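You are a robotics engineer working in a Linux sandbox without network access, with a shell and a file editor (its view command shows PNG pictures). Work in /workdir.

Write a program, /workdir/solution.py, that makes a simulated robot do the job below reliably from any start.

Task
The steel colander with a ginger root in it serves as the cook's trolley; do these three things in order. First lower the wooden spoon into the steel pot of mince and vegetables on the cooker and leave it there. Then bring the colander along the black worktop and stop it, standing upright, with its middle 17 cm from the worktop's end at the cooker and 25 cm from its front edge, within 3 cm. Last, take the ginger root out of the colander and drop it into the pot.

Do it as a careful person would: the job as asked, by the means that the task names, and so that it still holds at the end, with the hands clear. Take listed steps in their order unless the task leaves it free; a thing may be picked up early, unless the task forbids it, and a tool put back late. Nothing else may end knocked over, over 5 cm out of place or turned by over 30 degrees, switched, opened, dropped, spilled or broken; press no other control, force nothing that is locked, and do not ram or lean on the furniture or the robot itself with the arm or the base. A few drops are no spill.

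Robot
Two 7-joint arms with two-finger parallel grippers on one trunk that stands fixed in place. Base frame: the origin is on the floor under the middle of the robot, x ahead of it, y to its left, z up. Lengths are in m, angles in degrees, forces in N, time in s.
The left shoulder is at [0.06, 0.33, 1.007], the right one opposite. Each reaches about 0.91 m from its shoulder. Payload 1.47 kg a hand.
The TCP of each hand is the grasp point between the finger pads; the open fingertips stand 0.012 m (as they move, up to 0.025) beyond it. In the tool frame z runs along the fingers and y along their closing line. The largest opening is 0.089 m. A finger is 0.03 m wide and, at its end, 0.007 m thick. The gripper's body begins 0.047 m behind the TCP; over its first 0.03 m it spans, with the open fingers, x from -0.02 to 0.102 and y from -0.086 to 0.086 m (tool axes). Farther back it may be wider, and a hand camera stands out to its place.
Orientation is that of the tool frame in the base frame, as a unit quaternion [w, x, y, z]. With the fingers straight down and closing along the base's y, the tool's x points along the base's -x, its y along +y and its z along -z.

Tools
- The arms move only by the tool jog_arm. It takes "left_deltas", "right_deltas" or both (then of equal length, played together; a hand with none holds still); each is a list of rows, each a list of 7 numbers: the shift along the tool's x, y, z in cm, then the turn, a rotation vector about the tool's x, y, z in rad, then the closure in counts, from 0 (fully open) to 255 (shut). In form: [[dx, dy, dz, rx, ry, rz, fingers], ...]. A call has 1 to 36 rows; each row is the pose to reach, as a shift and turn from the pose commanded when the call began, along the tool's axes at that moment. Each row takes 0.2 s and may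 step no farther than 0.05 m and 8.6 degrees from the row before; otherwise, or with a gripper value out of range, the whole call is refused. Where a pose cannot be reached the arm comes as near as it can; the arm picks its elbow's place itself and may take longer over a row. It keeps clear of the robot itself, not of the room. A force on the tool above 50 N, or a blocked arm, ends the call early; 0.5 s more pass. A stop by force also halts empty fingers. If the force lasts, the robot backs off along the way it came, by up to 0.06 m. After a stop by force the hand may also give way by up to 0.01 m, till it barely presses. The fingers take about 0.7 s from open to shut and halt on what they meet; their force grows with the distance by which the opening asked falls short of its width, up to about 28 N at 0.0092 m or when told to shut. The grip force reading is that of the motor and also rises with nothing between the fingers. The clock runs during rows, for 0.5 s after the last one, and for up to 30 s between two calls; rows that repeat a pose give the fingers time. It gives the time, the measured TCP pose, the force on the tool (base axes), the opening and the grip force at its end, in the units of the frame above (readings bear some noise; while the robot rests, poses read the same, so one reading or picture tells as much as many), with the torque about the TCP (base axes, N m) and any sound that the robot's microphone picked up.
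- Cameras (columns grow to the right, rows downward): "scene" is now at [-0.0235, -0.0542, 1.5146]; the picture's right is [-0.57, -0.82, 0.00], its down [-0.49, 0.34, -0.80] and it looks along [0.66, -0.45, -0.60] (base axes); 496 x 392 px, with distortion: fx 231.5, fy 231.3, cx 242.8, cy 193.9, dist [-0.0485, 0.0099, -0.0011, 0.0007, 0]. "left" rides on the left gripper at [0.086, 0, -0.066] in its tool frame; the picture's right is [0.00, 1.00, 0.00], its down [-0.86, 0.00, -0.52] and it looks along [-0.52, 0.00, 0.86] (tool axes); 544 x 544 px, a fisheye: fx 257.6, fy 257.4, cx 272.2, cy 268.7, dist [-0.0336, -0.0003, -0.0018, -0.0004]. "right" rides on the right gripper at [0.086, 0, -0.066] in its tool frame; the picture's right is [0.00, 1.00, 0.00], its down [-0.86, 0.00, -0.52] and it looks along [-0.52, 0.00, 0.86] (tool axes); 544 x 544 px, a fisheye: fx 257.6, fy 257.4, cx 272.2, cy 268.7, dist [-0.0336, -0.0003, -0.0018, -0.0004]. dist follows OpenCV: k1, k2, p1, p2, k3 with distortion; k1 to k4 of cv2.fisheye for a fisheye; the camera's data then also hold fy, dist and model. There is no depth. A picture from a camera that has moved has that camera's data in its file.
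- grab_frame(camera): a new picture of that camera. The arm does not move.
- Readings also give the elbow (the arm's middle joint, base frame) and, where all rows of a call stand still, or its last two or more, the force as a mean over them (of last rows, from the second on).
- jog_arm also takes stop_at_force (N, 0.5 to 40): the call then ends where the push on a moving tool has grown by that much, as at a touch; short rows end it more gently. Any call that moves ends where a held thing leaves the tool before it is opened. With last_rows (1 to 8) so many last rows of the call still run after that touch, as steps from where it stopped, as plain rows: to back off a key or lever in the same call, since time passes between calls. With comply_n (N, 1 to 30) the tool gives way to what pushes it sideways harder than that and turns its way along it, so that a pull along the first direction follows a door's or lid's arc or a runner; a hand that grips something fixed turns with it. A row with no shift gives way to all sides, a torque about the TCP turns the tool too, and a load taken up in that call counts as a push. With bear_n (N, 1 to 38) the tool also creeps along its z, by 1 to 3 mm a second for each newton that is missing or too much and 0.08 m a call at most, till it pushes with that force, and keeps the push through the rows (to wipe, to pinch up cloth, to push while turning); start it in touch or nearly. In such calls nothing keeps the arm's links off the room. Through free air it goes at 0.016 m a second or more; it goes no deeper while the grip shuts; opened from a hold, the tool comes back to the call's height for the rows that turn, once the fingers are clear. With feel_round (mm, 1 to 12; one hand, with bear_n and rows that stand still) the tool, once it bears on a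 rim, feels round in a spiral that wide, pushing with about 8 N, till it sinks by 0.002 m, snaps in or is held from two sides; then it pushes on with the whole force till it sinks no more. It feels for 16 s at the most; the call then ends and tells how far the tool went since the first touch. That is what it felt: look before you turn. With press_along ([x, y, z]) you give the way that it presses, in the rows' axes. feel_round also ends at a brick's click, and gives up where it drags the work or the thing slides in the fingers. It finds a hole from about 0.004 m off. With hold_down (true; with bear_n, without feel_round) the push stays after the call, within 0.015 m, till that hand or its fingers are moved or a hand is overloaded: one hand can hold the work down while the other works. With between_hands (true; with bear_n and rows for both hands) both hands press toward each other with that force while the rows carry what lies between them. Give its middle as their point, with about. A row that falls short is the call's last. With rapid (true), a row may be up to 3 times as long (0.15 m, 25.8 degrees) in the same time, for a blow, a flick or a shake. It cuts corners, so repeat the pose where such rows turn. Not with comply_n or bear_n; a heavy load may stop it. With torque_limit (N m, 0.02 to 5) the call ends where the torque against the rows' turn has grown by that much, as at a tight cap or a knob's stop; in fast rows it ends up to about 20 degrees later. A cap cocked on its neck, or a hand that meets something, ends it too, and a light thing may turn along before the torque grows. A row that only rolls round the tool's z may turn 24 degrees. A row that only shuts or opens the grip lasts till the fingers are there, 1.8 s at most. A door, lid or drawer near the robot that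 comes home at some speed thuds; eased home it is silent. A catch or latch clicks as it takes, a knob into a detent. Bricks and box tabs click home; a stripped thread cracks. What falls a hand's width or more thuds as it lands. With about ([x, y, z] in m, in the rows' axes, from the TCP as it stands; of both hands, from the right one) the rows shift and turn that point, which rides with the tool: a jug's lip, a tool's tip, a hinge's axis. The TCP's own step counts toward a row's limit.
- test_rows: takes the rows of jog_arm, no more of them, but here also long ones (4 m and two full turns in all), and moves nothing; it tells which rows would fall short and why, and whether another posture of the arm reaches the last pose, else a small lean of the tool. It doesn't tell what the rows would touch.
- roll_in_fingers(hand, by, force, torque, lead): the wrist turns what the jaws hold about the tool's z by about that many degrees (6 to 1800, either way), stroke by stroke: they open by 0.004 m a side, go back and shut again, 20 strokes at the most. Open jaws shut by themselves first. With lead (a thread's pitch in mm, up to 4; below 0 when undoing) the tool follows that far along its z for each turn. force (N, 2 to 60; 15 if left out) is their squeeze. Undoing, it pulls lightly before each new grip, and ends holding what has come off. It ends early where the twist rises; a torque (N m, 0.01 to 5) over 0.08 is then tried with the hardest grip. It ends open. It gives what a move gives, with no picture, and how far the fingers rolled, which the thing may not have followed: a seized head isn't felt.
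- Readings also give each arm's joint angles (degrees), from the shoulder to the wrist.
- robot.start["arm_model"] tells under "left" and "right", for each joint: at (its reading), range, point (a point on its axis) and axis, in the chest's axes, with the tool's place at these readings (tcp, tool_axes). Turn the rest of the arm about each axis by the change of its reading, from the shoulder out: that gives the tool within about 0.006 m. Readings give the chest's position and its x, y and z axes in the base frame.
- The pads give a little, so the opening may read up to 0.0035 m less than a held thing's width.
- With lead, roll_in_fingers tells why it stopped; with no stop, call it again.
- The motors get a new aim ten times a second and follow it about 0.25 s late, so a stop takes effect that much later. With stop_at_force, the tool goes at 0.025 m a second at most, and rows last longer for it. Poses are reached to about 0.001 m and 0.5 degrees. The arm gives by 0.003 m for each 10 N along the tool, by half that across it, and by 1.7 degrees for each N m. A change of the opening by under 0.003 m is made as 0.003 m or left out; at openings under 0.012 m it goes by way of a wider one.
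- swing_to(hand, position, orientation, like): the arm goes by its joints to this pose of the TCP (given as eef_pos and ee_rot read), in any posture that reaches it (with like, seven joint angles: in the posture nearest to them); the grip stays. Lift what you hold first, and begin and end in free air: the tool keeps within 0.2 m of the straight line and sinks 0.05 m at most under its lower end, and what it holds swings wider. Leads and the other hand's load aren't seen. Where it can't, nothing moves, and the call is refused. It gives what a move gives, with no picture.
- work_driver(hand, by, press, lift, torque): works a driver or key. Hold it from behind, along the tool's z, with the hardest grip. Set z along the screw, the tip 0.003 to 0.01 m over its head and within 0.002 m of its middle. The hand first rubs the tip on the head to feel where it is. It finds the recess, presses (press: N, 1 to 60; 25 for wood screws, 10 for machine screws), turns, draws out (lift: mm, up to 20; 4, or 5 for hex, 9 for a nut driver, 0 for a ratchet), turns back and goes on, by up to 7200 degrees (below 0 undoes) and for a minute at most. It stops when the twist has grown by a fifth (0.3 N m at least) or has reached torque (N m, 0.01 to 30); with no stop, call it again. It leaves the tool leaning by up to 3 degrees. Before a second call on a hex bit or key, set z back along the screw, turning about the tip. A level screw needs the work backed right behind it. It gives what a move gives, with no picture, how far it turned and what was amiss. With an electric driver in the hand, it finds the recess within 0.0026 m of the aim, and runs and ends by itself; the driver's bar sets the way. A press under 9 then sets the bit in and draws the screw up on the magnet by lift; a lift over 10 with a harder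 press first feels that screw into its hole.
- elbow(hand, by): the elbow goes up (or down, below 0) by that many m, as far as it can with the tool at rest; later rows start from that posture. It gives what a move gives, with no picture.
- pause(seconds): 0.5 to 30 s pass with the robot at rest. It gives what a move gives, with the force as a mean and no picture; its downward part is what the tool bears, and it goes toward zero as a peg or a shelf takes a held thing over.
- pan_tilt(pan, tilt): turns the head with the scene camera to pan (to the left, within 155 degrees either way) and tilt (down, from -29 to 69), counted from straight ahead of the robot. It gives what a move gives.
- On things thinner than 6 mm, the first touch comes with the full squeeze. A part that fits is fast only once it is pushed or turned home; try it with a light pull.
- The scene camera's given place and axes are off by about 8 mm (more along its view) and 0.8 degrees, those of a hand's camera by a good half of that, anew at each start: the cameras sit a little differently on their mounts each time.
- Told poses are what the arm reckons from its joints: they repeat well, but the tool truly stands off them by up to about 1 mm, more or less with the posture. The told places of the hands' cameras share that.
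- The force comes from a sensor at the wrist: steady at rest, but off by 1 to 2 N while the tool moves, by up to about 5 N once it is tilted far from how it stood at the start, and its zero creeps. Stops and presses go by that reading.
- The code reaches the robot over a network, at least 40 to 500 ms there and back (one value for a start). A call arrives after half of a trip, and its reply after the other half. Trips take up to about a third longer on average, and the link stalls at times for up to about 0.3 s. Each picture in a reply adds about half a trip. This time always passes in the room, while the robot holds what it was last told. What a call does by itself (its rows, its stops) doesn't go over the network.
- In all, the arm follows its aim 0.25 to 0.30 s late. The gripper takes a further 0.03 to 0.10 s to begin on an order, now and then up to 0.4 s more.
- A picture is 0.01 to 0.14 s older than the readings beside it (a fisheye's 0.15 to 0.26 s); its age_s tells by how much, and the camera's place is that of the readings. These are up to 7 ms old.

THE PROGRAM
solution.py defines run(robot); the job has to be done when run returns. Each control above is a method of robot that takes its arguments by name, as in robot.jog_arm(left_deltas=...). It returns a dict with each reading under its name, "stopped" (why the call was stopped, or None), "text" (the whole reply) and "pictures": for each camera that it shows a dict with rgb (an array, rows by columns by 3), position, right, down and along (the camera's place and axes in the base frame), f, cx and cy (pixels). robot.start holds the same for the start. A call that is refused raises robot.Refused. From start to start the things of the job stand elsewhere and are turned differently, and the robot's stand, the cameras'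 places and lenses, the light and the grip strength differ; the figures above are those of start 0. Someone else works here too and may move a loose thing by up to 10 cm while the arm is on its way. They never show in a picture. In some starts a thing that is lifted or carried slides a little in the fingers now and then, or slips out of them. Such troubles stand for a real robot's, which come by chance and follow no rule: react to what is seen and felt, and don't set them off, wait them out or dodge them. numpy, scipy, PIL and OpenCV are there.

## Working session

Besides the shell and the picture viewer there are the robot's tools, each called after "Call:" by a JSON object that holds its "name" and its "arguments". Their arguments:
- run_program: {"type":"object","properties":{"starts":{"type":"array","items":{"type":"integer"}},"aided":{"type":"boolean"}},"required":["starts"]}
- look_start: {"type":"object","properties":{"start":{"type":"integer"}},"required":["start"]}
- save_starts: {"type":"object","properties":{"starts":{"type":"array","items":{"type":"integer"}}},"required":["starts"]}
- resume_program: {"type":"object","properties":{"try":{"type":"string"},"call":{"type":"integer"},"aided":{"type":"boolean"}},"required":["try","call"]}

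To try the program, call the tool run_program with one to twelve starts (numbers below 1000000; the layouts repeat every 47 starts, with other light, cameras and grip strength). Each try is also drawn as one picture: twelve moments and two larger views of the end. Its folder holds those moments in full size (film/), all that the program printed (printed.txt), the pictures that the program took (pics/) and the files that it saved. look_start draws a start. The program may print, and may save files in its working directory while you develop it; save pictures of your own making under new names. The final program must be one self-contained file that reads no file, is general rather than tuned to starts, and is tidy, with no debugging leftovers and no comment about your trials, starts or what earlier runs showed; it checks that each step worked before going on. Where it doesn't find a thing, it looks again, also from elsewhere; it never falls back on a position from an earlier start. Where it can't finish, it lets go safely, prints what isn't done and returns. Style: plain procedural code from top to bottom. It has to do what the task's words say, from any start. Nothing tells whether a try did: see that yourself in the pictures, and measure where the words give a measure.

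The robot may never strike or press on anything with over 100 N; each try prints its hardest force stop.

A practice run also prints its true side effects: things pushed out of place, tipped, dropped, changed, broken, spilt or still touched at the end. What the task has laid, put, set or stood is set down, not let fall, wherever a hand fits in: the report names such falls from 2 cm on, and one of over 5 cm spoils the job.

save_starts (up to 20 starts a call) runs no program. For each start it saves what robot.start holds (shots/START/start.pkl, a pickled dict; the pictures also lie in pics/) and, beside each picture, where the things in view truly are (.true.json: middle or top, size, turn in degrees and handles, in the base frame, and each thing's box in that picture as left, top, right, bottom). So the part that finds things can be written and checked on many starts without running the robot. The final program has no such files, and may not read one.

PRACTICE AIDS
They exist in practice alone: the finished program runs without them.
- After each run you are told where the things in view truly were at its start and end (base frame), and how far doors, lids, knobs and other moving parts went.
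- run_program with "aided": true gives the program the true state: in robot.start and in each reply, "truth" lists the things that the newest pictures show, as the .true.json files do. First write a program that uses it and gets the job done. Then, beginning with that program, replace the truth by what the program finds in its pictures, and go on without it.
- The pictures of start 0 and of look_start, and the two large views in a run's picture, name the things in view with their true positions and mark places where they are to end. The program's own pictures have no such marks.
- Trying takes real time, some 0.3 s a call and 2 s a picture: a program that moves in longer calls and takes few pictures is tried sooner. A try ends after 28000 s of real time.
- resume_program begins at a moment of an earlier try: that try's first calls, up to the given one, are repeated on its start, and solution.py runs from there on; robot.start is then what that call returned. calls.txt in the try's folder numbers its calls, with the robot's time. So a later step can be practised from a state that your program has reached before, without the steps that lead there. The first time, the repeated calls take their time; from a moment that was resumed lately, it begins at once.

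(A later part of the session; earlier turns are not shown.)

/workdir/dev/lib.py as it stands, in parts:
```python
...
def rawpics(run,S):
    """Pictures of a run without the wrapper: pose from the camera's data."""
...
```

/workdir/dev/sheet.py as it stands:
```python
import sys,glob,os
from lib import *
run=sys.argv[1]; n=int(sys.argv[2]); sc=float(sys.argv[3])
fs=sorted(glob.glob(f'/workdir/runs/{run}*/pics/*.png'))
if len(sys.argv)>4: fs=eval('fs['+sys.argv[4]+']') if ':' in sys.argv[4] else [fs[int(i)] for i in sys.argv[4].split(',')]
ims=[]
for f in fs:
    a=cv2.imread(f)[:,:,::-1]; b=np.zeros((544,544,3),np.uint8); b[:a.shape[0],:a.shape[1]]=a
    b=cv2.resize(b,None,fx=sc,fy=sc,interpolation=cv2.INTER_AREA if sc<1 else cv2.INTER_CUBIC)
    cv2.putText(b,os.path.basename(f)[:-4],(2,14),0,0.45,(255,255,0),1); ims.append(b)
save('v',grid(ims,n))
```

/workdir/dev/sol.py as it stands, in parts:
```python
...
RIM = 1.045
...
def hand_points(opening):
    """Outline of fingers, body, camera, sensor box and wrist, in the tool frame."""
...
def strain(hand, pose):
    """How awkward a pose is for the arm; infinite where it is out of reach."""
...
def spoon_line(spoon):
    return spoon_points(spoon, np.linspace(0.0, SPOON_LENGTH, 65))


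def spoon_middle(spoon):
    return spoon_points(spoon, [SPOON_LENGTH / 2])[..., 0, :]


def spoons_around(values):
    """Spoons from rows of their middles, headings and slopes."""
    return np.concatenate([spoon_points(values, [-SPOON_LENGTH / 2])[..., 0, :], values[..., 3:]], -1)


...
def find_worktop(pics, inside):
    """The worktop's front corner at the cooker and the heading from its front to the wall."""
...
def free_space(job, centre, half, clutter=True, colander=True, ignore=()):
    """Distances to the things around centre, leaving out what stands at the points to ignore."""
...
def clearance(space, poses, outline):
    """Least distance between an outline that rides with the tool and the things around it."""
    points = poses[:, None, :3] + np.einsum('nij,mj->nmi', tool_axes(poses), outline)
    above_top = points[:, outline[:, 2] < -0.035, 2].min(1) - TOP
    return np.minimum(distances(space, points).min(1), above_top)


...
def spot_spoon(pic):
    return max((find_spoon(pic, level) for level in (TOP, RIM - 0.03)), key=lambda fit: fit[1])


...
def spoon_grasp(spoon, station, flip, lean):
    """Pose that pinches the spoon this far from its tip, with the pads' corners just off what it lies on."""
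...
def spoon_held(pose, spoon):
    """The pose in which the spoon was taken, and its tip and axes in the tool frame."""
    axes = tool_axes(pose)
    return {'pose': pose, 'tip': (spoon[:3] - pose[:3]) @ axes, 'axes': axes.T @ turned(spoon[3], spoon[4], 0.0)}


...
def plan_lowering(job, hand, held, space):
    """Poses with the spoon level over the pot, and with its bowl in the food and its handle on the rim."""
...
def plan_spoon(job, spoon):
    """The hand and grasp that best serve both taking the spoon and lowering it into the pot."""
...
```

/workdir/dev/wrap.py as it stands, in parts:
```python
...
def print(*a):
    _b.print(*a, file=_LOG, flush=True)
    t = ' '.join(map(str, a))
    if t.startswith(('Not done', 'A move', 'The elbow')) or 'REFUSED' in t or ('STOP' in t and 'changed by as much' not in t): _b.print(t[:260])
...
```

View /workdir/runs/019_start152/film.png

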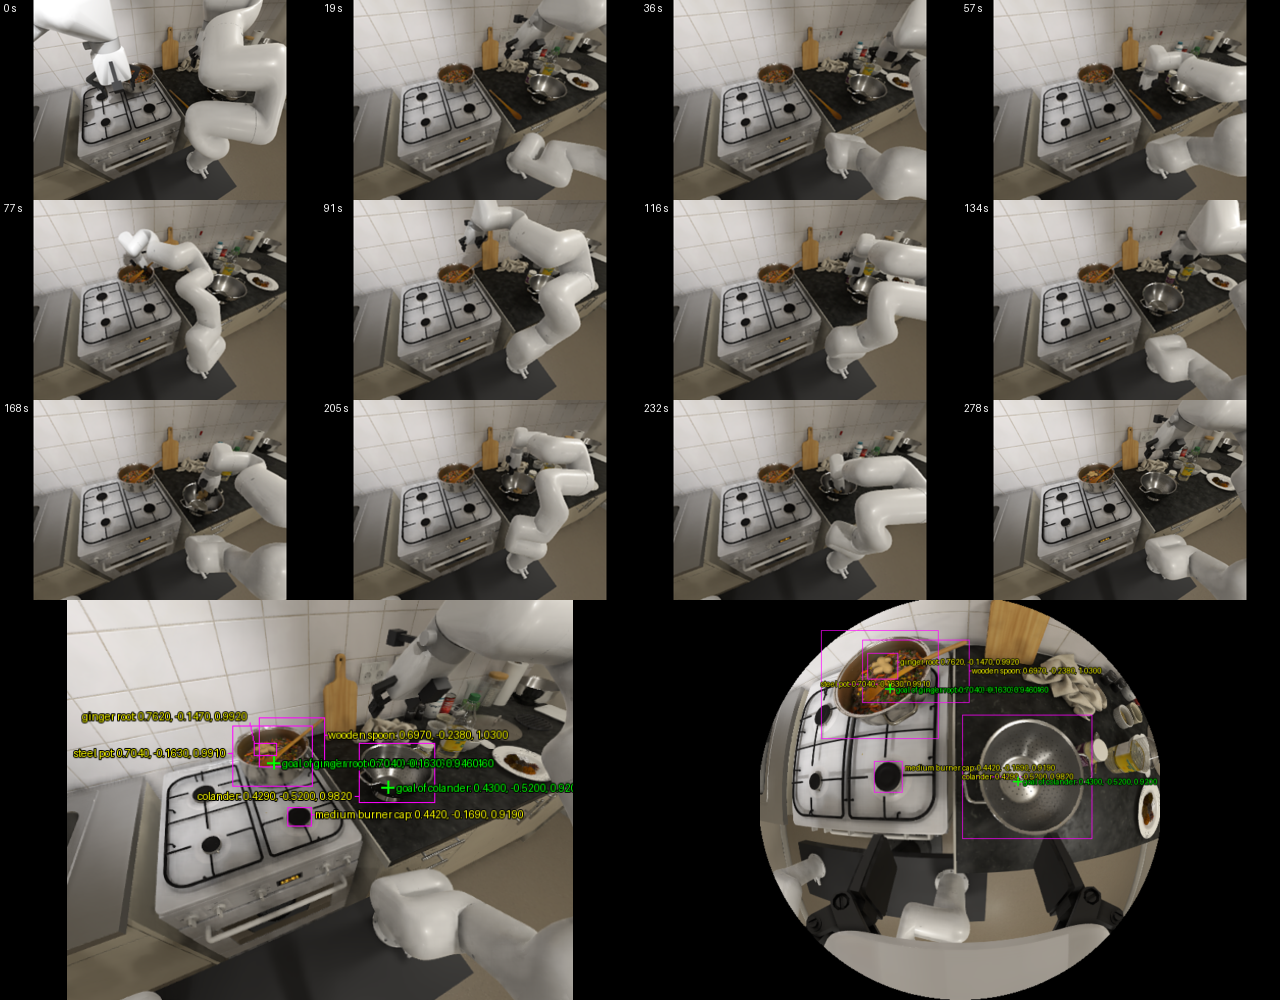

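```bash
cd /workdir; cp dev/p1.py dev/p1_v4.py; cp dev/p2.py dev/p2_v4.py; cp solution.py dev/final_v4.py; head -c 1500 runs/019_start131/calls.txt; echo; grep -c . runs/019_start131/calls.txt; cat runs/019_start131/printed.txt
```

```text
1 3.9 s jog_arm
2 7.7 s jog_arm
3 11.6 s jog_arm
4 15.3 s jog_arm
5 15.5 s grab_frame
6 15.9 s grab_frame
7 20.0 s jog_arm
8 20.1 s grab_frame
9 24.3 s jog_arm
10 26.6 s jog_arm
11 26.8 s grab_frame
12 34.0 s elbow
13 36.5 s jog_arm
14 38.4 s jog_arm
15 38.6 s grab_frame
16 42.1 s jog_arm
17 42.4 s grab_frame
18 49.5 s jog_arm
19 51.0 s jog_arm
20 51.2 s grab_frame
21 57.8 s jog_arm
22 58.0 s grab_frame
23 62.7 s jog_arm
24 64.1 s jog_arm
25 64.3 s grab_frame
26 66.0 s jog_arm
27 68.8 s jog_arm
28 72.8 s jog_arm
29 76.5 s jog_arm
30 76.7 s grab_frame
31 79.9 s jog_arm
32 82.2 s jog_arm
33 83.5 s jog_arm
34 85.3 s jog_arm
35 87.2 s jog_arm
36 89.2 s jog_arm
37 94.1 s jog_arm
38 94.3 s grab_frame
39 98.1 s jog_arm
40 98.3 s grab_frame
41 101.6 s jog_arm
42 104.0 s jog_arm
43 104.2 s grab_frame
44 107.3 s jog_arm
45 110.7 s jog_arm
46 110.8 s grab_frame
47 117.3 s jog_arm
48 120.7 s jog_arm
49 122.4 s jog_arm
50 122.6 s grab_frame
51 126.4 s jog_arm
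52 126.6 s grab_frame
53 129.0 s jog_arm
54 130.5 s jog_arm
55 140.0 s jog_arm
56 142.1 s jog_arm
57 144.1 s jog_arm
58 146.3 s jog_arm
59 149.8 s jog_arm
60 152.9 s jog_arm
61 153.1 s grab_frame
62 155.1 s elbow
63 158.1 s jog_arm
64 159.4 s elbow
65 161.8 s jog_arm
66 162.0 s grab_frame
67 164.4 s jog_arm
68 164.6 s grab_frame
69 167.2 s elbow
70 169.3 s jog_arm
71 173.4 s jog_arm
72 175.4 s jog_arm
73 175.6 s grab_frame
74 180.0 s jog_arm
75 180.2 s grab_frame
76 181.8 s jog_arm
77 188.1 s jog_arm
78 189.6 s jog_arm
79 191.6 s jog
171
The spoon is in the pot.
The ginger is not in the colander yet.
The ginger is not in the colander yet.
The ginger is not in the colander yet.
The ginger is not in the colander yet.
The colander stands at its place with the ginger.
The ginger is in the pot.
The job is done.
```

Call:
{"name": "run_program", "arguments": {"starts": [266,267,268,269,270,271,279,280,281,249,253,243]}}

```text
start 266: the program ran to its end; ended at 292 s after 130 calls; force stops 0; side effects: none; picture: runs/020_start266/film.png
truly, at the start (base frame, m): wooden spoon middle [0.37, -0.325, 0.926], turned -2.0 degrees; steel pot middle [0.704, -0.063, 0.991], turned -150.0 degrees; colander middle [0.33, -0.58, 0.982], turned -90.0 degrees; ginger root middle [0.42, -0.58, 0.934], turned -90.0 degrees; medium burner cap middle [0.442, -0.069, 0.919], turned -90.0 degrees; jar lid middle [0.505, -0.625, 1.02], turned -130.0 degrees; garlic paste jar middle [0.505, -0.625, 0.971], turned -130.0 degrees; pan support middle [0.565, -0.072, 0.918], turned -90.0 degrees; small burner cap middle [0.442, 0.217, 0.919], turned -90.0 degrees; back right burner knob middle [0.273, -0.095, 0.828], turned to 0.0 degrees (shut 0.0, open 170.0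); lid middle [0.505, -0.78, 1.187], turned -120.0 degrees; oven temperature knob middle [0.273, 0.118, 0.828], turned to 0.0 degrees (shut 0.0, open 270.0); front right burner knob middle [0.273, -0.17, 0.828], turned to 0.0 degrees (shut 0.0, open 170.0)
truly, at the end (base frame, m): wooden spoon middle [0.666, -0.001, 1.029], turned -63.0 degrees; steel pot middle [0.704, -0.063, 0.991], turned -150.0 degrees; colander middle [0.426, -0.419, 0.982], turned -90.0 degrees; black worktop top [0.54, -1.06, 0.92], turned -90.0 degrees; ginger root middle [0.748, -0.015, 0.987], turned -9.0 degrees; jar lid middle [0.505, -0.625, 1.02], turned -130.0 degrees; small burner cap middle [0.442, 0.217, 0.919], turned -90.0 degrees; garlic paste jar middle [0.505, -0.625, 0.971], turned -130.0 degrees
truly, parts that move: back right burner knob turns from 0 (shut) to 170 (open) degrees: 0 at the start, 0 to 0 on the way, 0 at the end; oven temperature knob turns from 0 (shut) to 270 (open) degrees: 0 at the start, 0 to 0 on the way, 0 at the end; front right burner knob turns from 0 (shut) to 170 (open) degrees: 0 at the start, 0 to 0 on the way, 0 at the end; top drawer slides from 0 (shut) to 475 (open) mm: 0 at the start, 0 to 0 on the way, 0 at the end; second drawer slides from 0 (shut) to 475 (open) mm: 0 at the start, 0 to 0 on the way, 0 at the end; socket switch turns from -7 (shut) to 7 (open) degrees: -7 at the start, -7 to -7 on the way, -7 at the end; third drawer slides from 0 (shut) to 475 (open) mm: 0 at the start, 0 to 0 on the way, 0 at the end; second socket switch turns from -7 (shut) to 7 (open) degrees: 7 at the start, 7 to 7 on the way, 7 at the end
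The spoon is in the pot.
The ginger is not in the colander yet.
The ginger is not in the colander yet.
The colander stands at its place with the ginger.
The ginger is in the pot.
The job is done.

start 267: the program ran to its end; ended at 277 s after 121 calls; force stops 0; side effects: none; picture: runs/020_start267/film.png
truly, at the start (base frame, m): wooden spoon middle [0.45, -0.412, 0.926], turned 17.0 degrees; steel pot middle [0.704, -0.163, 0.991], turned -150.0 degrees; colander middle [0.33, -0.68, 0.982], turned -90.0 degrees; ginger root middle [0.42, -0.68, 0.934], turned -90.0 degrees; medium burner cap middle [0.442, -0.169, 0.919], turned -90.0 degrees; small burner cap middle [0.442, 0.117, 0.919], turned -90.0 degrees; pan support middle [0.565, -0.172, 0.918], turned -90.0 degrees; oven temperature knob middle [0.273, 0.018, 0.828], turned to 0.0 degrees (shut 0.0, open 270.0); pan support middle [0.564, 0.116, 0.918], turned -90.0 degrees
truly, at the end (base frame, m): wooden spoon middle [0.67, -0.219, 1.028], turned 60.0 degrees; steel pot middle [0.704, -0.163, 0.991], turned -150.0 degrees; colander middle [0.432, -0.516, 0.982], turned -89.0 degrees; ginger root middle [0.651, -0.117, 0.979], turned -40.0 degrees; medium burner cap middle [0.442, -0.169, 0.919], turned -90.0 degrees
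truly, parts that move: oven temperature knob turns from 0 (shut) to 270 (open) degrees: 0 at the start, 0 to 0 on the way, 0 at the end; front right burner knob turns from 0 (shut) to 170 (open) degrees: 0 at the start, 0 to 0 on the way, 0 at the end; back right burner knob turns from 0 (shut) to 170 (open) degrees: 0 at the start, 0 to 0 on the way, 0 at the end; top drawer slides from 0 (shut) to 475 (open) mm: 0 at the start, 0 to 0 on the way, 0 at the end; socket switch turns from -7 (shut) to 7 (open) degrees: -7 at the start, -7 to -7 on the way, -7 at the end; second socket switch turns from -7 (shut) to 7 (open) degrees: 7 at the start, 7 to 7 on the way, 7 at the end
The spoon is in the pot.
The ginger is not in the colander yet.
The ginger is not in the colander yet.
The colander stands at its place with the ginger.
The ginger is in the pot.
The job is done.

start 268: the program ran to its end; ended at 628 s after 251 calls; force stops 0; side effects: none; picture: runs/020_start268/film.png
truly, at the start (base frame, m): wooden spoon middle [0.564, -0.456, 0.926], turned 84.0 degrees; steel pot middle [0.754, -0.113, 0.991], turned -150.0 degrees; colander middle [0.38, -0.63, 0.982], turned -90.0 degrees; black worktop top [0.59, -1.11, 0.92], turned -90.0 degrees; ginger root middle [0.47, -0.63, 0.934], turned -90.0 degrees; medium burner cap middle [0.492, -0.119, 0.919], turned -90.0 degrees; back right burner knob middle [0.323, -0.145, 0.828], turned to 0.0 degrees (shut 0.0, open 170.0); small burner cap middle [0.492, 0.167, 0.919], turned -90.0 degrees; oven temperature knob middle [0.323, 0.068, 0.828], turned to 0.0 degrees (shut 0.0, open 270.0); pan support middle [0.615, -0.122, 0.918], turned -90.0 degrees; front right burner knob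 middle [0.323, -0.22, 0.828], turned to 0.0 degrees (shut 0.0, open 170.0)
truly, at the end (base frame, m): wooden spoon middle [0.758, -0.184, 1.028], turned 111.0 degrees; steel pot middle [0.754, -0.113, 0.991], turned -150.0 degrees; colander middle [0.48, -0.472, 0.982], turned -89.0 degrees; black worktop top [0.59, -1.11, 0.92], turned -90.0 degrees; ginger root middle [0.801, -0.075, 0.987], turned -166.0 degrees
truly, parts that move: back right burner knob turns from 0 (shut) to 170 (open) degrees: 0 at the start, 0 to 0 on the way, 0 at the end; oven temperature knob turns from 0 (shut) to 270 (open) degrees: 0 at the start, 0 to 0 on the way, 0 at the end; front right burner knob turns from 0 (shut) to 170 (open) degrees: 0 at the start, 0 to 0 on the way, 0 at the end; back left burner knob turns from 0 (shut) to 170 (open) degrees: 0 at the start, 0 to 0 on the way, 0 at the end; socket switch turns from -7 (shut) to 7 (open) degrees: -7 at the start, -7 to -7 on the way, -7 at the end; top drawer slides from 0 (shut) to 475 (open) mm: 0 at the start, 0 to 0 on the way, 0 at the end; second socket switch turns from -7 (shut) to 7 (open) degrees: 7 at the start, 7 to 7 on the way, 7 at the end; second drawer slides from 0 (shut) to 475 (open) mm: 0 at the start, 0 to 0 on the way, 0 at the end
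The spoon is in the pot.
The ginger is not in the colander yet.
The ginger is not in the colander yet.
The ginger is not in the colander yet.
The ginger is not in the colander yet.
The ginger is not in the colander yet.
The ginger is not in the colander yet.
The ginger is not in the colander yet.
The colander stands at its place with the ginger.
The ginger is in the pot.
The job is done.

start 269: the program ran to its end; ended at 323 s after 143 calls; force stops 0; side effects: none; picture: runs/020_start269/film.png
truly, at the start (base frame, m): wooden spoon middle [0.635, -0.406, 0.926], turned -166.0 degrees; steel pot middle [0.754, -0.113, 0.991], turned -150.0 degrees; colander middle [0.38, -0.63, 0.982], turned -90.0 degrees; ginger root middle [0.47, -0.63, 0.934], turned -90.0 degrees; medium burner cap middle [0.492, -0.119, 0.919], turned -90.0 degrees; small burner cap middle [0.492, 0.167, 0.919], turned -90.0 degrees; oven temperature knob middle [0.323, 0.068, 0.828], turned to 0.0 degrees (shut 0.0, open 270.0); back right burner knob middle [0.323, -0.145, 0.828], turned to 0.0 degrees (shut 0.0, open 170.0); pan support middle [0.615, -0.122, 0.918], turned -90.0 degrees
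truly, at the end (base frame, m): wooden spoon middle [0.755, -0.188, 1.029], turned 112.0 degrees; steel pot middle [0.754, -0.113, 0.991], turned -150.0 degrees; colander middle [0.48, -0.467, 0.982], turned -89.0 degrees; black worktop top [0.59, -1.11, 0.92], turned -90.0 degrees; ginger root middle [0.803, -0.078, 0.989], turned -13.0 degrees
truly, parts that move: oven temperature knob turns from 0 (shut) to 270 (open) degrees: 0 at the start, 0 to 0 on the way, 0 at the end; back right burner knob turns from 0 (shut) to 170 (open) degrees: 0 at the start, 0 to 0 on the way, 0 at the end; back left burner knob turns from 0 (shut) to 170 (open) degrees: 0 at the start, 0 to 0 on the way, 0 at the end; top drawer slides from 0 (shut) to 475 (open) mm: 0 at the start, 0 to 0 on the way, 0 at the end; front right burner knob turns from 0 (shut) to 170 (open) degrees: 0 at the start, 0 to 0 on the way, 0 at the end; second drawer slides from 0 (shut) to 475 (open) mm: 0 at the start, 0 to 0 on the way, 0 at the end; third drawer slides from 0 (shut) to 475 (open) mm: 0 at the start, 0 to 0 on the way, 0 at the end
The spoon is in the pot.
The ginger is not in the colander yet.
The ginger is not in the colander yet.
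The ginger is not in the colander yet.
The colander stands at its place with the ginger.
The ginger is in the pot.
The job is done.

start 270: the program ran to its end; ended at 292 s after 123 calls; force stops 0; side effects: none; picture: runs/020_start270/film.png
truly, at the start (base frame, m): wooden spoon middle [0.588, -0.288, 0.926], turned 10.0 degrees; steel pot middle [0.754, -0.063, 0.991], turned -150.0 degrees; colander middle [0.38, -0.58, 0.982], turned -90.0 degrees; black worktop top [0.59, -1.06, 0.92], turned -90.0 degrees; ginger root middle [0.47, -0.58, 0.934], turned -90.0 degrees; medium burner cap middle [0.492, -0.069, 0.919], turned -90.0 degrees; back right burner knob middle [0.323, -0.095, 0.828], turned to 0.0 degrees (shut 0.0, open 170.0); front right burner knob middle [0.323, -0.17, 0.828], turned to 0.0 degrees (shut 0.0, open 170.0); pan support middle [0.615, -0.072, 0.918], turned -90.0 degrees; oven temperature knob middle [0.323, 0.118, 0.828], turned to 0.0 degrees (shut 0.0, open 270.0); small burner cap middle [0.492, 0.217, 0.919], turned -90.0 degrees; jar lid middle [0.555, -0.625, 1.02], turned -130.0 degrees
truly, at the end (base frame, m): wooden spoon middle [0.757, -0.132, 1.027], turned 112.0 degrees; steel pot middle [0.754, -0.063, 0.991], turned -150.0 degrees; colander middle [0.484, -0.415, 0.982], turned -87.0 degrees; black worktop top [0.59, -1.06, 0.92], turned -90.0 degrees; ginger root middle [0.81, -0.028, 0.988], turned -166.0 degrees; jar lid middle [0.555, -0.625, 1.02], turned -130.0 degrees; small burner cap middle [0.492, 0.217, 0.919], turned -90.0 degrees
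truly, parts that move: back right burner knob turns from 0 (shut) to 170 (open) degrees: 0 at the start, 0 to 0 on the way, 0 at the end; front right burner knob turns from 0 (shut) to 170 (open) degrees: 0 at the start, 0 to 0 on the way, 0 at the end; oven temperature knob turns from 0 (shut) to 270 (open) degrees: 0 at the start, 0 to 0 on the way, 0 at the end; back left burner knob turns from 0 (shut) to 170 (open) degrees: 0 at the start, 0 to 0 on the way, 0 at the end; top drawer slides from 0 (shut) to 475 (open) mm: 0 at the start, 0 to 0 on the way, 0 at the end; second drawer slides from 0 (shut) to 475 (open) mm: 0 at the start, 0 to 0 on the way, 0 at the end; third drawer slides from 0 (shut) to 475 (open) mm: 0 at the start, 0 to 0 on the way, 0 at the end; cooker switch turns from -9 (shut) to 9 (open) degrees: 9 at the start, 9 to 9 on the way, 9 at the end
The spoon is in the pot.
The ginger is not in the colander yet.
The ginger is not in the colander yet.
The colander stands at its place with the ginger.
The ginger is in the pot.
The job is done.

start 271: the program ran to its end; ended at 536 s after 207 calls; force stops 0; side effects: none; picture: runs/020_start271/film.png
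truly, at the start (base frame, m): wooden spoon middle [0.452, -0.318, 0.926], turned 29.0 degrees; steel pot middle [0.704, -0.063, 0.991], turned -150.0 degrees; colander middle [0.33, -0.58, 0.982], turned -90.0 degrees; black worktop top [0.54, -1.06, 0.92], turned -90.0 degrees; ginger root middle [0.42, -0.58, 0.934], turned -90.0 degrees; medium burner cap middle [0.442, -0.069, 0.919], turned -90.0 degrees; pan support middle [0.565, -0.072, 0.918], turned -90.0 degrees; small burner cap middle [0.442, 0.217, 0.919], turned -90.0 degrees; back right burner knob middle [0.273, -0.095, 0.828], turned to 0.0 degrees (shut 0.0, open 170.0); oven temperature knob middle [0.273, 0.118, 0.828], turned to 0.0 degrees (shut 0.0, open 270.0); front right burner knob middle [0.273, -0.17, 0.828], turned to 0.0 degrees (shut 0.0, open 170.0)
truly, at the end (base frame, m): wooden spoon middle [0.719, -0.124, 1.026], turned 101.0 degrees; steel pot middle [0.704, -0.063, 0.991], turned -150.0 degrees; colander middle [0.434, -0.422, 0.982], turned -86.0 degrees; black worktop top [0.54, -1.06, 0.92], turned -90.0 degrees; ginger root middle [0.66, -0.095, 0.986], turned 18.0 degrees; jar lid middle [0.505, -0.625, 1.02], turned -130.0 degrees; small burner cap middle [0.442, 0.217, 0.919], turned -90.0 degrees; garlic paste jar middle [0.505, -0.625, 0.971], turned -130.0 degrees
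truly, parts that move: back right burner knob turns from 0 (shut) to 170 (open) degrees: 0 at the start, 0 to 0 on the way, 0 at the end; oven temperature knob turns from 0 (shut) to 270 (open) degrees: 0 at the start, 0 to 0 on the way, 0 at the end; front right burner knob turns from 0 (shut) to 170 (open) degrees: 0 at the start, 0 to 0 on the way, 0 at the end; top drawer slides from 0 (shut) to 475 (open) mm: 0 at the start, 0 to 0 on the way, 0 at the end; second drawer slides from 0 (shut) to 475 (open) mm: 0 at the start, 0 to 0 on the way, 0 at the end
The spoon is in the pot.
The ginger is not in the colander yet.
The ginger is not in the colander yet.
The ginger is not in the colander yet.
The ginger is not in the colander yet.
The ginger is not in the colander yet.
The colander stands at its place with the ginger.
The ginger is in the pot.
The job is done.

start 279: the program ran to its end; ended at 323 s after 142 calls; force stops 0; side effects: none; picture: runs/020_start279/film.png
truly, at the start (base frame, m): wooden spoon middle [0.357, -0.309, 0.926], turned 159.0 degrees; steel pot middle [0.704, -0.063, 0.991], turned -150.0 degrees; colander middle [0.33, -0.58, 0.982], turned -90.0 degrees; ginger root middle [0.42, -0.58, 0.934], turned -90.0 degrees; jar lid middle [0.505, -0.625, 1.02], turned -130.0 degrees; medium burner cap middle [0.442, -0.069, 0.919], turned -90.0 degrees; garlic paste jar middle [0.505, -0.625, 0.971], turned -130.0 degrees; lid middle [0.505, -0.78, 1.187], turned -120.0 degrees; pan support middle [0.564, -0.072, 0.918], turned -90.0 degrees; small burner cap middle [0.442, 0.217, 0.919], turned -90.0 degrees; back right burner knob middle [0.273, -0.095, 0.828], turned to 0.0 degrees (shut 0.0, open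 170.0); sunflower oil bottle middle [0.505, -0.78, 1.056], turned -120.0 degrees; oven temperature knob middle [0.273, 0.118, 0.828], turned to 0.0 degrees (shut 0.0, open 270.0); front right burner knob middle [0.273, -0.17, 0.828], turned to 0.0 degrees (shut 0.0, open 170.0); teaspoon middle [0.525, -0.7, 0.927], turned -10.0 degrees
truly, at the end (base frame, m): wooden spoon middle [0.721, -0.098, 1.017], turned 113.0 degrees; steel pot middle [0.704, -0.063, 0.991], turned -150.0 degrees; colander middle [0.431, -0.42, 0.982], turned -90.0 degrees; ginger root middle [0.65, -0.077, 0.989], turned -153.0 degrees; jar lid middle [0.505, -0.625, 1.02], turned -130.0 degrees; small burner cap middle [0.442, 0.217, 0.919], turned -90.0 degrees; garlic paste jar middle [0.505, -0.625, 0.971], turned -130.0 degrees
truly, parts that move: back right burner knob turns from 0 (shut) to 170 (open) degrees: 0 at the start, 0 to 0 on the way, 0 at the end; oven temperature knob turns from 0 (shut) to 270 (open) degrees: 0 at the start, 0 to 0 on the way, 0 at the end; front right burner knob turns from 0 (shut) to 170 (open) degrees: 0 at the start, 0 to 0 on the way, 0 at the end; top drawer slides from 0 (shut) to 475 (open) mm: 0 at the start, 0 to 0 on the way, 0 at the end; second drawer slides from 0 (shut) to 475 (open) mm: 0 at the start, 0 to 0 on the way, 0 at the end; socket switch turns from -7 (shut) to 7 (open) degrees: -7 at the start, -7 to -7 on the way, -7 at the end; second socket switch turns from -7 (shut) to 7 (open) degrees: 7 at the start, 7 to 7 on the way, 7 at the end; cooker switch turns from -9 (shut) to 9 (open) degrees: 9 at the start, 9 to 9 on the way, 9 at the end
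The spoon is in the pot.
The ginger is not in the colander yet.
The ginger is not in the colander yet.
The ginger is not in the colander yet.
The colander stands at its place with the ginger.
The ginger is in the pot.
The job is done.

start 280: the program ran to its end; ended at 341 s after 129 calls; force stops 0; side effects: none; picture: runs/020_start280/film.png
truly, at the start (base frame, m): wooden spoon middle [0.32, -0.34, 0.926], turned 4.0 degrees; steel pot middle [0.704, -0.063, 0.991], turned -150.0 degrees; colander middle [0.33, -0.58, 0.982], turned -90.0 degrees; black worktop top [0.54, -1.06, 0.92], turned -90.0 degrees; ginger root middle [0.42, -0.58, 0.934], turned -90.0 degrees; medium burner cap middle [0.442, -0.069, 0.919], turned -90.0 degrees; pan support middle [0.564, -0.072, 0.918], turned -90.0 degrees; small burner cap middle [0.442, 0.217, 0.919], turned -90.0 degrees; back right burner knob middle [0.273, -0.095, 0.828], turned to 0.0 degrees (shut 0.0, open 170.0)
truly, at the end (base frame, m): wooden spoon middle [0.668, 0.0, 1.03], turned -63.0 degrees; steel pot middle [0.704, -0.063, 0.991], turned -150.0 degrees; colander middle [0.431, -0.415, 0.982], turned -91.0 degrees; black worktop top [0.54, -1.06, 0.92], turned -90.0 degrees; ginger root middle [0.669, -0.114, 0.987], turned 10.0 degrees; jar lid middle [0.505, -0.625, 1.02], turned -130.0 degrees; small burner cap middle [0.442, 0.217, 0.919], turned -90.0 degrees; garlic paste jar middle [0.505, -0.625, 0.971], turned -130.0 degrees
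truly, parts that move: back right burner knob turns from 0 (shut) to 170 (open) degrees: 0 at the start, 0 to 0 on the way, 0 at the end; front right burner knob turns from 0 (shut) to 170 (open) degrees: 0 at the start, 0 to 0 on the way, 0 at the end; top drawer slides from 0 (shut) to 475 (open) mm: 0 at the start, 0 to 0 on the way, 0 at the end; second drawer slides from 0 (shut) to 475 (open) mm: 0 at the start, 0 to 0 on the way, 0 at the end; cooker switch turns from -9 (shut) to 9 (open) degrees: 9 at the start, 9 to 9 on the way, 9 at the end; second socket switch turns from -7 (shut) to 7 (open) degrees: 7 at the start, 7 to 7 on the way, 7 at the end; oven temperature knob turns from 0 (shut) to 270 (open) degrees: 0 at the start, 0 to 0 on the way, 0 at the end
The spoon is in the pot.
The ginger is not in the colander yet.
The ginger is not in the colander yet.
The colander stands at its place with the ginger.
The ginger is in the pot.
The job is done.

start 281: the program ran to its end; ended at 282 s after 125 calls; force stops 0; side effects: none; picture: runs/020_start281/film.png
truly, at the start (base frame, m): wooden spoon middle [0.449, -0.439, 0.926], turned 10.0 degrees; steel pot middle [0.704, -0.163, 0.991], turned -150.0 degrees; colander middle [0.33, -0.68, 0.982], turned -90.0 degrees; ginger root middle [0.42, -0.68, 0.934], turned -90.0 degrees; medium burner cap middle [0.442, -0.169, 0.919], turned -90.0 degrees; small burner cap middle [0.442, 0.117, 0.919], turned -90.0 degrees; oven temperature knob middle [0.273, 0.018, 0.828], turned to 0.0 degrees (shut 0.0, open 270.0); pan support middle [0.564, -0.172, 0.918], turned -90.0 degrees; back right burner knob middle [0.273, -0.195, 0.828], turned to 0.0 degrees (shut 0.0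, open 170.0); pan support middle [0.565, 0.115, 0.918], turned -90.0 degrees
truly, at the end (base frame, m): wooden spoon middle [0.659, -0.107, 1.024], turned -73.0 degrees; steel pot middle [0.704, -0.163, 0.991], turned -150.0 degrees; colander middle [0.428, -0.514, 0.982], turned -90.0 degrees; ginger root middle [0.751, -0.11, 0.986], turned 25.0 degrees; medium burner cap middle [0.442, -0.169, 0.919], turned -90.0 degrees
truly, parts that move: oven temperature knob turns from 0 (shut) to 270 (open) degrees: 0 at the start, 0 to 0 on the way, 0 at the end; back right burner knob turns from 0 (shut) to 170 (open) degrees: 0 at the start, 0 to 0 on the way, 0 at the end; back left burner knob turns from 0 (shut) to 170 (open) degrees: 0 at the start, 0 to 0 on the way, 0 at the end; front right burner knob turns from 0 (shut) to 170 (open) degrees: 0 at the start, 0 to 0 on the way, 0 at the end; top drawer slides from 0 (shut) to 475 (open) mm: 0 at the start, 0 to 0 on the way, 0 at the end; second drawer slides from 0 (shut) to 475 (open) mm: 0 at the start, 0 to 0 on the way, 0 at the end; third drawer slides from 0 (shut) to 475 (open) mm: 0 at the start, 0 to 0 on the way, 0 at the end
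The spoon is in the pot.
The ginger is not in the colander yet.
The ginger is not in the colander yet.
The colander stands at its place with the ginger.
The ginger is in the pot.
The job is done.

start 249: the program ran to its end; ended at 299 s after 120 calls; force stops 0; side effects: none; picture: runs/020_start249/film.png
truly, at the start (base frame, m): wooden spoon middle [0.36, -0.346, 0.926], turned 167.0 degrees; steel pot middle [0.704, -0.113, 0.991], turned -150.0 degrees; colander middle [0.33, -0.63, 0.982], turned -90.0 degrees; ginger root middle [0.42, -0.63, 0.934], turned -90.0 degrees; medium burner cap middle [0.442, -0.119, 0.919], turned -90.0 degrees; small burner cap middle [0.442, 0.167, 0.919], turned -90.0 degrees; pan support middle [0.564, -0.122, 0.918], turned -90.0 degrees; oven temperature knob middle [0.273, 0.068, 0.828], turned to 0.0 degrees (shut 0.0, open 270.0); back right burner knob middle [0.273, -0.145, 0.828], turned to 0.0 degrees (shut 0.0, open 170.0); pan support middle [0.565, 0.165, 0.918], turned -90.0 degrees
truly, at the end (base frame, m): wooden spoon middle [0.699, -0.178, 1.025], turned 111.0 degrees; steel pot middle [0.704, -0.113, 0.991], turned -150.0 degrees; colander middle [0.432, -0.46, 0.982], turned -90.0 degrees; ginger root middle [0.761, -0.084, 0.989], turned -179.0 degrees; small burner cap middle [0.442, 0.167, 0.919], turned -90.0 degrees; jar lid middle [0.505, -0.675, 1.02], turned -130.0 degrees
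truly, parts that move: oven temperature knob turns from 0 (shut) to 270 (open) degrees: 0 at the start, 0 to 0 on the way, 0 at the end; back right burner knob turns from 0 (shut) to 170 (open) degrees: 0 at the start, 0 to 0 on the way, 0 at the end; back left burner knob turns from 0 (shut) to 170 (open) degrees: 0 at the start, 0 to 0 on the way, 0 at the end; front right burner knob turns from 0 (shut) to 170 (open) degrees: 0 at the start, 0 to 0 on the way, 0 at the end; top drawer slides from 0 (shut) to 475 (open) mm: 0 at the start, 0 to 0 on the way, 0 at the end; second drawer slides from 0 (shut) to 475 (open) mm: 0 at the start, 0 to 0 on the way, 0 at the end
The spoon is in the pot.
The ginger is not in the colander yet.
The ginger is not in the colander yet.
The colander stands at its place with the ginger.
The ginger is in the pot.
The job is done.

start 253: the program ran to its end; ended at 149 s after 71 calls; force stops 0; side effects: none; picture: runs/020_start253/film.png
truly, at the start (base frame, m): wooden spoon middle [0.378, -0.389, 0.926], turned 161.0 degrees; steel pot middle [0.754, -0.113, 0.991], turned -150.0 degrees; colander middle [0.38, -0.63, 0.982], turned -90.0 degrees; ginger root middle [0.47, -0.63, 0.934], turned -90.0 degrees; medium burner cap middle [0.492, -0.119, 0.919], turned -90.0 degrees; pan support middle [0.614, -0.122, 0.918], turned -90.0 degrees; small burner cap middle [0.492, 0.167, 0.919], turned -90.0 degrees; back right burner knob middle [0.323, -0.145, 0.828], turned to 0.0 degrees (shut 0.0, open 170.0); oven temperature knob middle [0.323, 0.068, 0.828], turned to 0.0 degrees (shut 0.0, open 270.0); front right burner knob middle [0.323, -0.22, 0.828], turned to 0.0 degrees (shut 0.0,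 open 170.0); pan support middle [0.615, 0.165, 0.918], turned -90.0 degrees
truly, at the end (base frame, m): wooden spoon middle [0.381, -0.472, 0.926], turned 156.0 degrees; steel pot middle [0.754, -0.113, 0.991], turned -150.0 degrees; colander middle [0.38, -0.63, 0.982], turned -90.0 degrees; black worktop top [0.59, -1.11, 0.92], turned -90.0 degrees
truly, parts that move: back right burner knob turns from 0 (shut) to 170 (open) degrees: 0 at the start, 0 to 0 on the way, 0 at the end; oven temperature knob turns from 0 (shut) to 270 (open) degrees: 0 at the start, 0 to 0 on the way, 0 at the end; front right burner knob turns from 0 (shut) to 170 (open) degrees: 0 at the start, 0 to 0 on the way, 0 at the end; back left burner knob turns from 0 (shut) to 170 (open) degrees: 0 at the start, 0 to 0 on the way, 0 at the end
Not done: all three steps, as the spoon did not get into the pot

start 243: the program ran to its end; ended at 356 s after 154 calls; force stops 0; side effects: none; picture: runs/020_start243/film.png
truly, at the start (base frame, m): wooden spoon middle [0.367, -0.385, 0.926], turned -170.0 degrees; steel pot middle [0.754, -0.113, 0.991], turned -150.0 degrees; colander middle [0.38, -0.63, 0.982], turned -90.0 degrees; black worktop top [0.59, -1.11, 0.92], turned -90.0 degrees; ginger root middle [0.47, -0.63, 0.934], turned -90.0 degrees; medium burner cap middle [0.492, -0.119, 0.919], turned -90.0 degrees; small burner cap middle [0.492, 0.167, 0.919], turned -90.0 degrees; oven temperature knob middle [0.323, 0.068, 0.828], turned to 0.0 degrees (shut 0.0, open 270.0); back right burner knob middle [0.323, -0.145, 0.828], turned to 0.0 degrees (shut 0.0, open 170.0); pan support middle [0.614, -0.122, 0.918], turned -90.0 degrees
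truly, at the end (base frame, m): wooden spoon middle [0.751, -0.173, 1.022], turned 112.0 degrees; steel pot middle [0.754, -0.113, 0.991], turned -150.0 degrees; colander middle [0.486, -0.462, 0.982], turned -89.0 degrees; black worktop top [0.59, -1.11, 0.92], turned -90.0 degrees; ginger root middle [0.804, -0.073, 0.987], turned -161.0 degrees
truly, parts that move: oven temperature knob turns from 0 (shut) to 270 (open) degrees: 0 at the start, 0 to 0 on the way, 0 at the end; back right burner knob turns from 0 (shut) to 170 (open) degrees: 0 at the start, 0 to 0 on the way, 0 at the end; back left burner knob turns from 0 (shut) to 170 (open) degrees: 0 at the start, 0 to 0 on the way, 0 at the end; front right burner knob turns from 0 (shut) to 170 (open) degrees: 0 at the start, 0 to 0 on the way, 0 at the end; top drawer slides from 0 (shut) to 475 (open) mm: 0 at the start, 0 to 0 on the way, 0 at the end; second drawer slides from 0 (shut) to 475 (open) mm: 0 at the start, 0 to 0 on the way, 0 at the end; third drawer slides from 0 (shut) to 475 (open) mm: 0 at the start, 0 to 0 on the way, 0 at the end
The spoon is in the pot.
The ginger is not in the colander yet.
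The ginger is not in the colander yet.
The ginger is not in the colander yet.
The colander stands at its place with the ginger.
The ginger is in the pot.
The job is done.
```

```bash
cd /workdir/dev; python sheet.py 020_start253 6 0.4 3:33; cat > t20.py <<'EOF'
import sol as S,sys
from lib import *
P=rawpics(sys.argv[1],S)
for i,p in enumerate(P):
    if i<int(sys.argv[2]): continue
    f,sc=S.spot_spoon(p)
    print(i,p['file'][-13:],np.round(p['pose'],2).tolist(),np.round(S.spoon_middle(f),3).tolist(),round(f[3]),round(float(sc),2))
EOF
python t20.py 020_start253 3
```

```text
3 018_right.png [0.32, -0.58, 1.24, -43.87, 30.99, 0.18] [0.366, -0.388, 0.926] 342 0.42
4 022_right.png [0.35, -0.39, 1.25, -12.02, 30.5, 0.27] [0.403, -0.405, 1.021] 341 0.52
5 025_right.png [0.31, -0.49, 1.25, -31.99, 30.97, -0.3] [0.395, -0.428, 1.021] 342 0.48
6 029_right.png [0.37, -0.39, 1.16, -18.78, -0.34, 0.06] [0.374, -0.397, 0.926] 341 0.58
7 032_right.png [0.37, -0.39, 1.03, -18.78, -0.34, 0.04] [0.368, -0.395, 0.926] 341 0.68
8 036_right.png [0.36, -0.39, 0.95, -18.79, -0.32, 0.06] [0.296, -0.448, 0.926] 333 0.49
9 040_right.png [0.35, -0.39, 1.25, -11.64, 30.84, 0.06] [0.402, -0.472, 1.021] 336 0.46
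10 043_right.png [0.31, -0.49, 1.25, -32.56, 30.77, 0.1] [0.395, -0.496, 1.021] 336 0.44
11 045_right.png [0.45, -0.51, 1.25, -24.3, 30.83, -0.42] [0.388, -0.482, 1.021] 335 0.52
12 048_right.png [0.33, -0.46, 1.25, -25.1, 30.93, 0.22] [0.382, -0.479, 0.926] 336 0.45
13 050_right.png [0.36, -0.36, 1.25, -5.9, 30.57, 0.11] [0.407, -0.465, 1.021] 335 0.45
14 053_right.png [0.44, -0.51, 1.25, -24.63, 31.21, 0.2] [0.389, -0.483, 1.021] 335 0.5
15 055_right.png [0.33, -0.46, 1.25, -24.94, 30.79, -0.23] [0.402, -0.488, 1.021] 336 0.45
16 058_right.png [0.36, -0.36, 1.25, -5.81, 30.74, 0.38] [0.409, -0.466, 1.021] 335 0.46
17 060_right.png [0.44, -0.51, 1.25, -24.52, 30.82, -0.23] [0.395, -0.486, 1.021] 335 0.5
18 063_right.png [0.33, -0.46, 1.25, -25.27, 30.77, 0.38] [0.384, -0.48, 0.926] 336 0.45
19 065_right.png [0.36, -0.36, 1.25, -5.38, 30.69, -0.44] [0.407, -0.464, 1.021] 336 0.44
20 068_right.png [0.44, -0.5, 1.24, -24.66, 30.69, 0.36] [0.393, -0.484, 1.021] 335 0.5
21 070_right.png [0.33, -0.46, 1.25, -24.85, 30.81, -0.21] [0.394, -0.485, 1.021] 336 0.47
22 073_right.png [0.36, -0.36, 1.25, -5.63, 30.93, -0.03] [0.407, -0.465, 1.021] 335 0.44
23 075_right.png [0.45, -0.51, 1.24, -24.99, 30.65, 0.42] [0.402, -0.49, 1.021] 336 0.52
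24 078_right.png [0.33, -0.46, 1.25, -25.22, 30.72, -0.15] [0.382, -0.48, 0.926] 336 0.45
25 080_right.png [0.36, -0.36, 1.25, -5.5, 30.99, 0.3] [0.407, -0.465, 1.021] 336 0.45
26 083_right.png [0.44, -0.51, 1.25, -24.33, 30.67, -0.25] [0.396, -0.486, 1.021] 336 0.51
27 085_right.png [0.33, -0.46, 1.25, -25.35, 31.0, -0.19] [0.398, -0.487, 1.021] 336 0.45
28 087_right.png [0.27, -0.54, 1.25, -44.32, 30.68, 0.17] [0.386, -0.505, 1.021] 337 0.29
29 091_right.png [0.44, -0.5, 1.25, -24.91, 30.92, 0.13] [0.382, -0.48, 0.926] 336 0.49
```

View /workdir/dev/v.png

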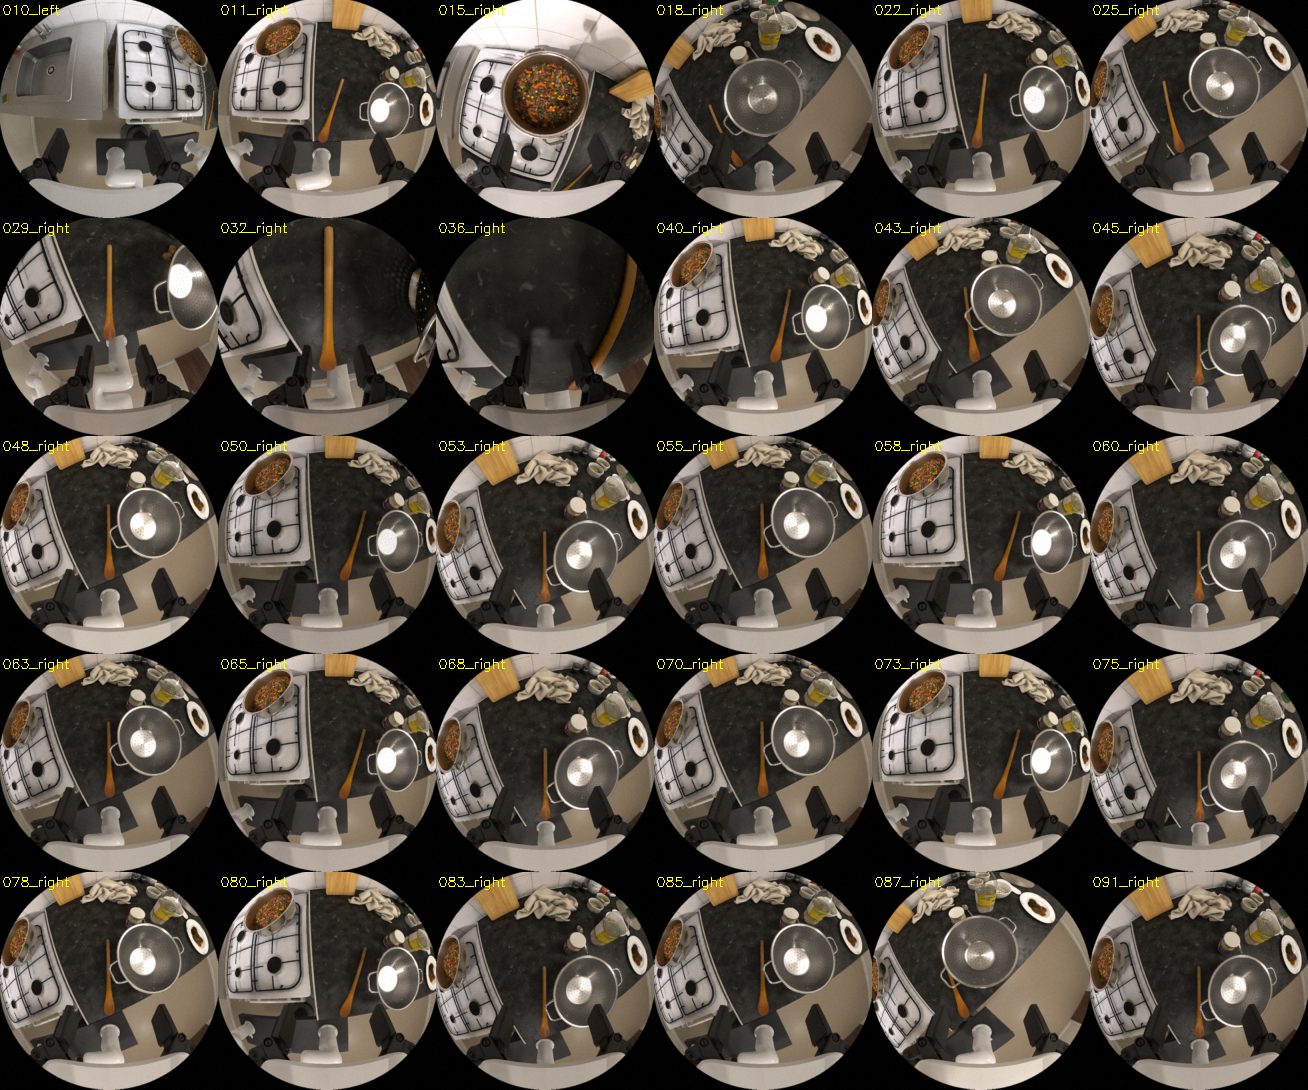

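```bash
cd /workdir/dev; cat > t21.py <<'EOF'
import sol as S,sys
from sol import *
from lib import rawpics
P=rawpics('020_start253',S)
job={'pics':[p for p in P[:16] if p['position'][2]>1.3][-12:],'pot':np.array([.754,-.113,RIM]),'colander':np.array([.38,-.63,RIM]),'handles':90.,'spoon from pot':None}
job['corner'],job['square']=find_worktop(job['pics'],job['colander']); print(job['corner'],job['square'])
spoon=spoons_around(np.array([.381,-.472,.926,-24,0]))
print(plan_spoon(job,spoon))
sp=free_space(job,spoon_line(spoon)[32],0.25,ignore=spoon_line(spoon)); ap=free_space(job,job['pot'],0.3,clutter=False)
for flip in (0,180):
  for st in np.arange(0.07,0.32,0.02):
    row=[]
    for lean in range(-42,43,12):
        pose=spoon_grasp(spoon,st,flip,lean); g=clearance(sp,pose[None],hand_points(0.05))[0]; s=strain('right',pose)
        l=plan_lowering(job,'right',spoon_held(pose,spoon),ap) if g>0 and np.isfinite(s) else None
        row.append('%3.0f%s'%(1000*g,'    ' if g<=0 else ' far' if not np.isfinite(s) else ' no ' if l is None else '/%3.1f'%min(l['cost'],9.9)))
    print(flip,'%.2f'%st,' '.join(row))
EOF
python t21.py
```

```text
[ 0.22401447 -0.29994024  0.92      ] 0.0
None
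0 0.07 -23     -23     -23     -20     -16     -11      10 no   34 far
0 0.09 -26     -22     -23     -22     -22     -13       2 no   17 no 
0 0.11 -28     -27     -21     -23     -19     -18     -11      -8    
0 0.13 -29     -26     -24     -21     -22     -26     -26     -23    
0 0.15 -37     -34     -31     -32     -36     -38     -37     -33    
0 0.17 -39     -39     -39     -37     -39     -38     -38     -38    
0 0.19 -37     -38     -38     -38     -39     -38     -38     -38    
0 0.21 -29     -33     -34     -29     -26     -27     -28     -33    
0 0.23 -18     -18     -19     -18     -22     -23     -28     -27    
0 0.25 -17     -17     -18     -17     -22     -18     -24     -28    
0 0.27 -12     -13     -15     -12     -12     -17     -20     -24    
0 0.29  -7     -10     -11     -11     -12     -12     -20     -23    
0 0.31   6/1.2   5/1.5  -7      -9     -11     -12     -12     -21    
180 0.07   6 far  32 far  22 far   8 far   2 far  -6     -21     -23    
180 0.09   6 far  12 far   5 far  -4     -11     -15     -21     -26    
180 0.11  -8     -11     -12     -14     -19     -23     -27     -28    
180 0.13 -23     -26     -26     -22     -21     -24     -26     -29    
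180 0.15 -33     -37     -38     -36     -32     -31     -34     -37    
180 0.17 -38     -38     -38     -39     -37     -39     -39     -39    
180 0.19 -38     -38     -38     -39     -38     -38     -38     -37    
180 0.21 -33     -28     -27     -26     -29     -34     -33     -29    
180 0.23 -27     -28     -23     -18     -18     -19     -18     -18    
180 0.25 -28     -24     -18     -19     -22     -18     -17     -17    
180 0.27 -24     -21     -23     -21     -22     -15     -13     -12    
180 0.29 -21     -23     -22     -22     -19     -11     -10      -7    
180 0.31 -23     -23     -23     -12      -9      -7       5 far   7 far
```

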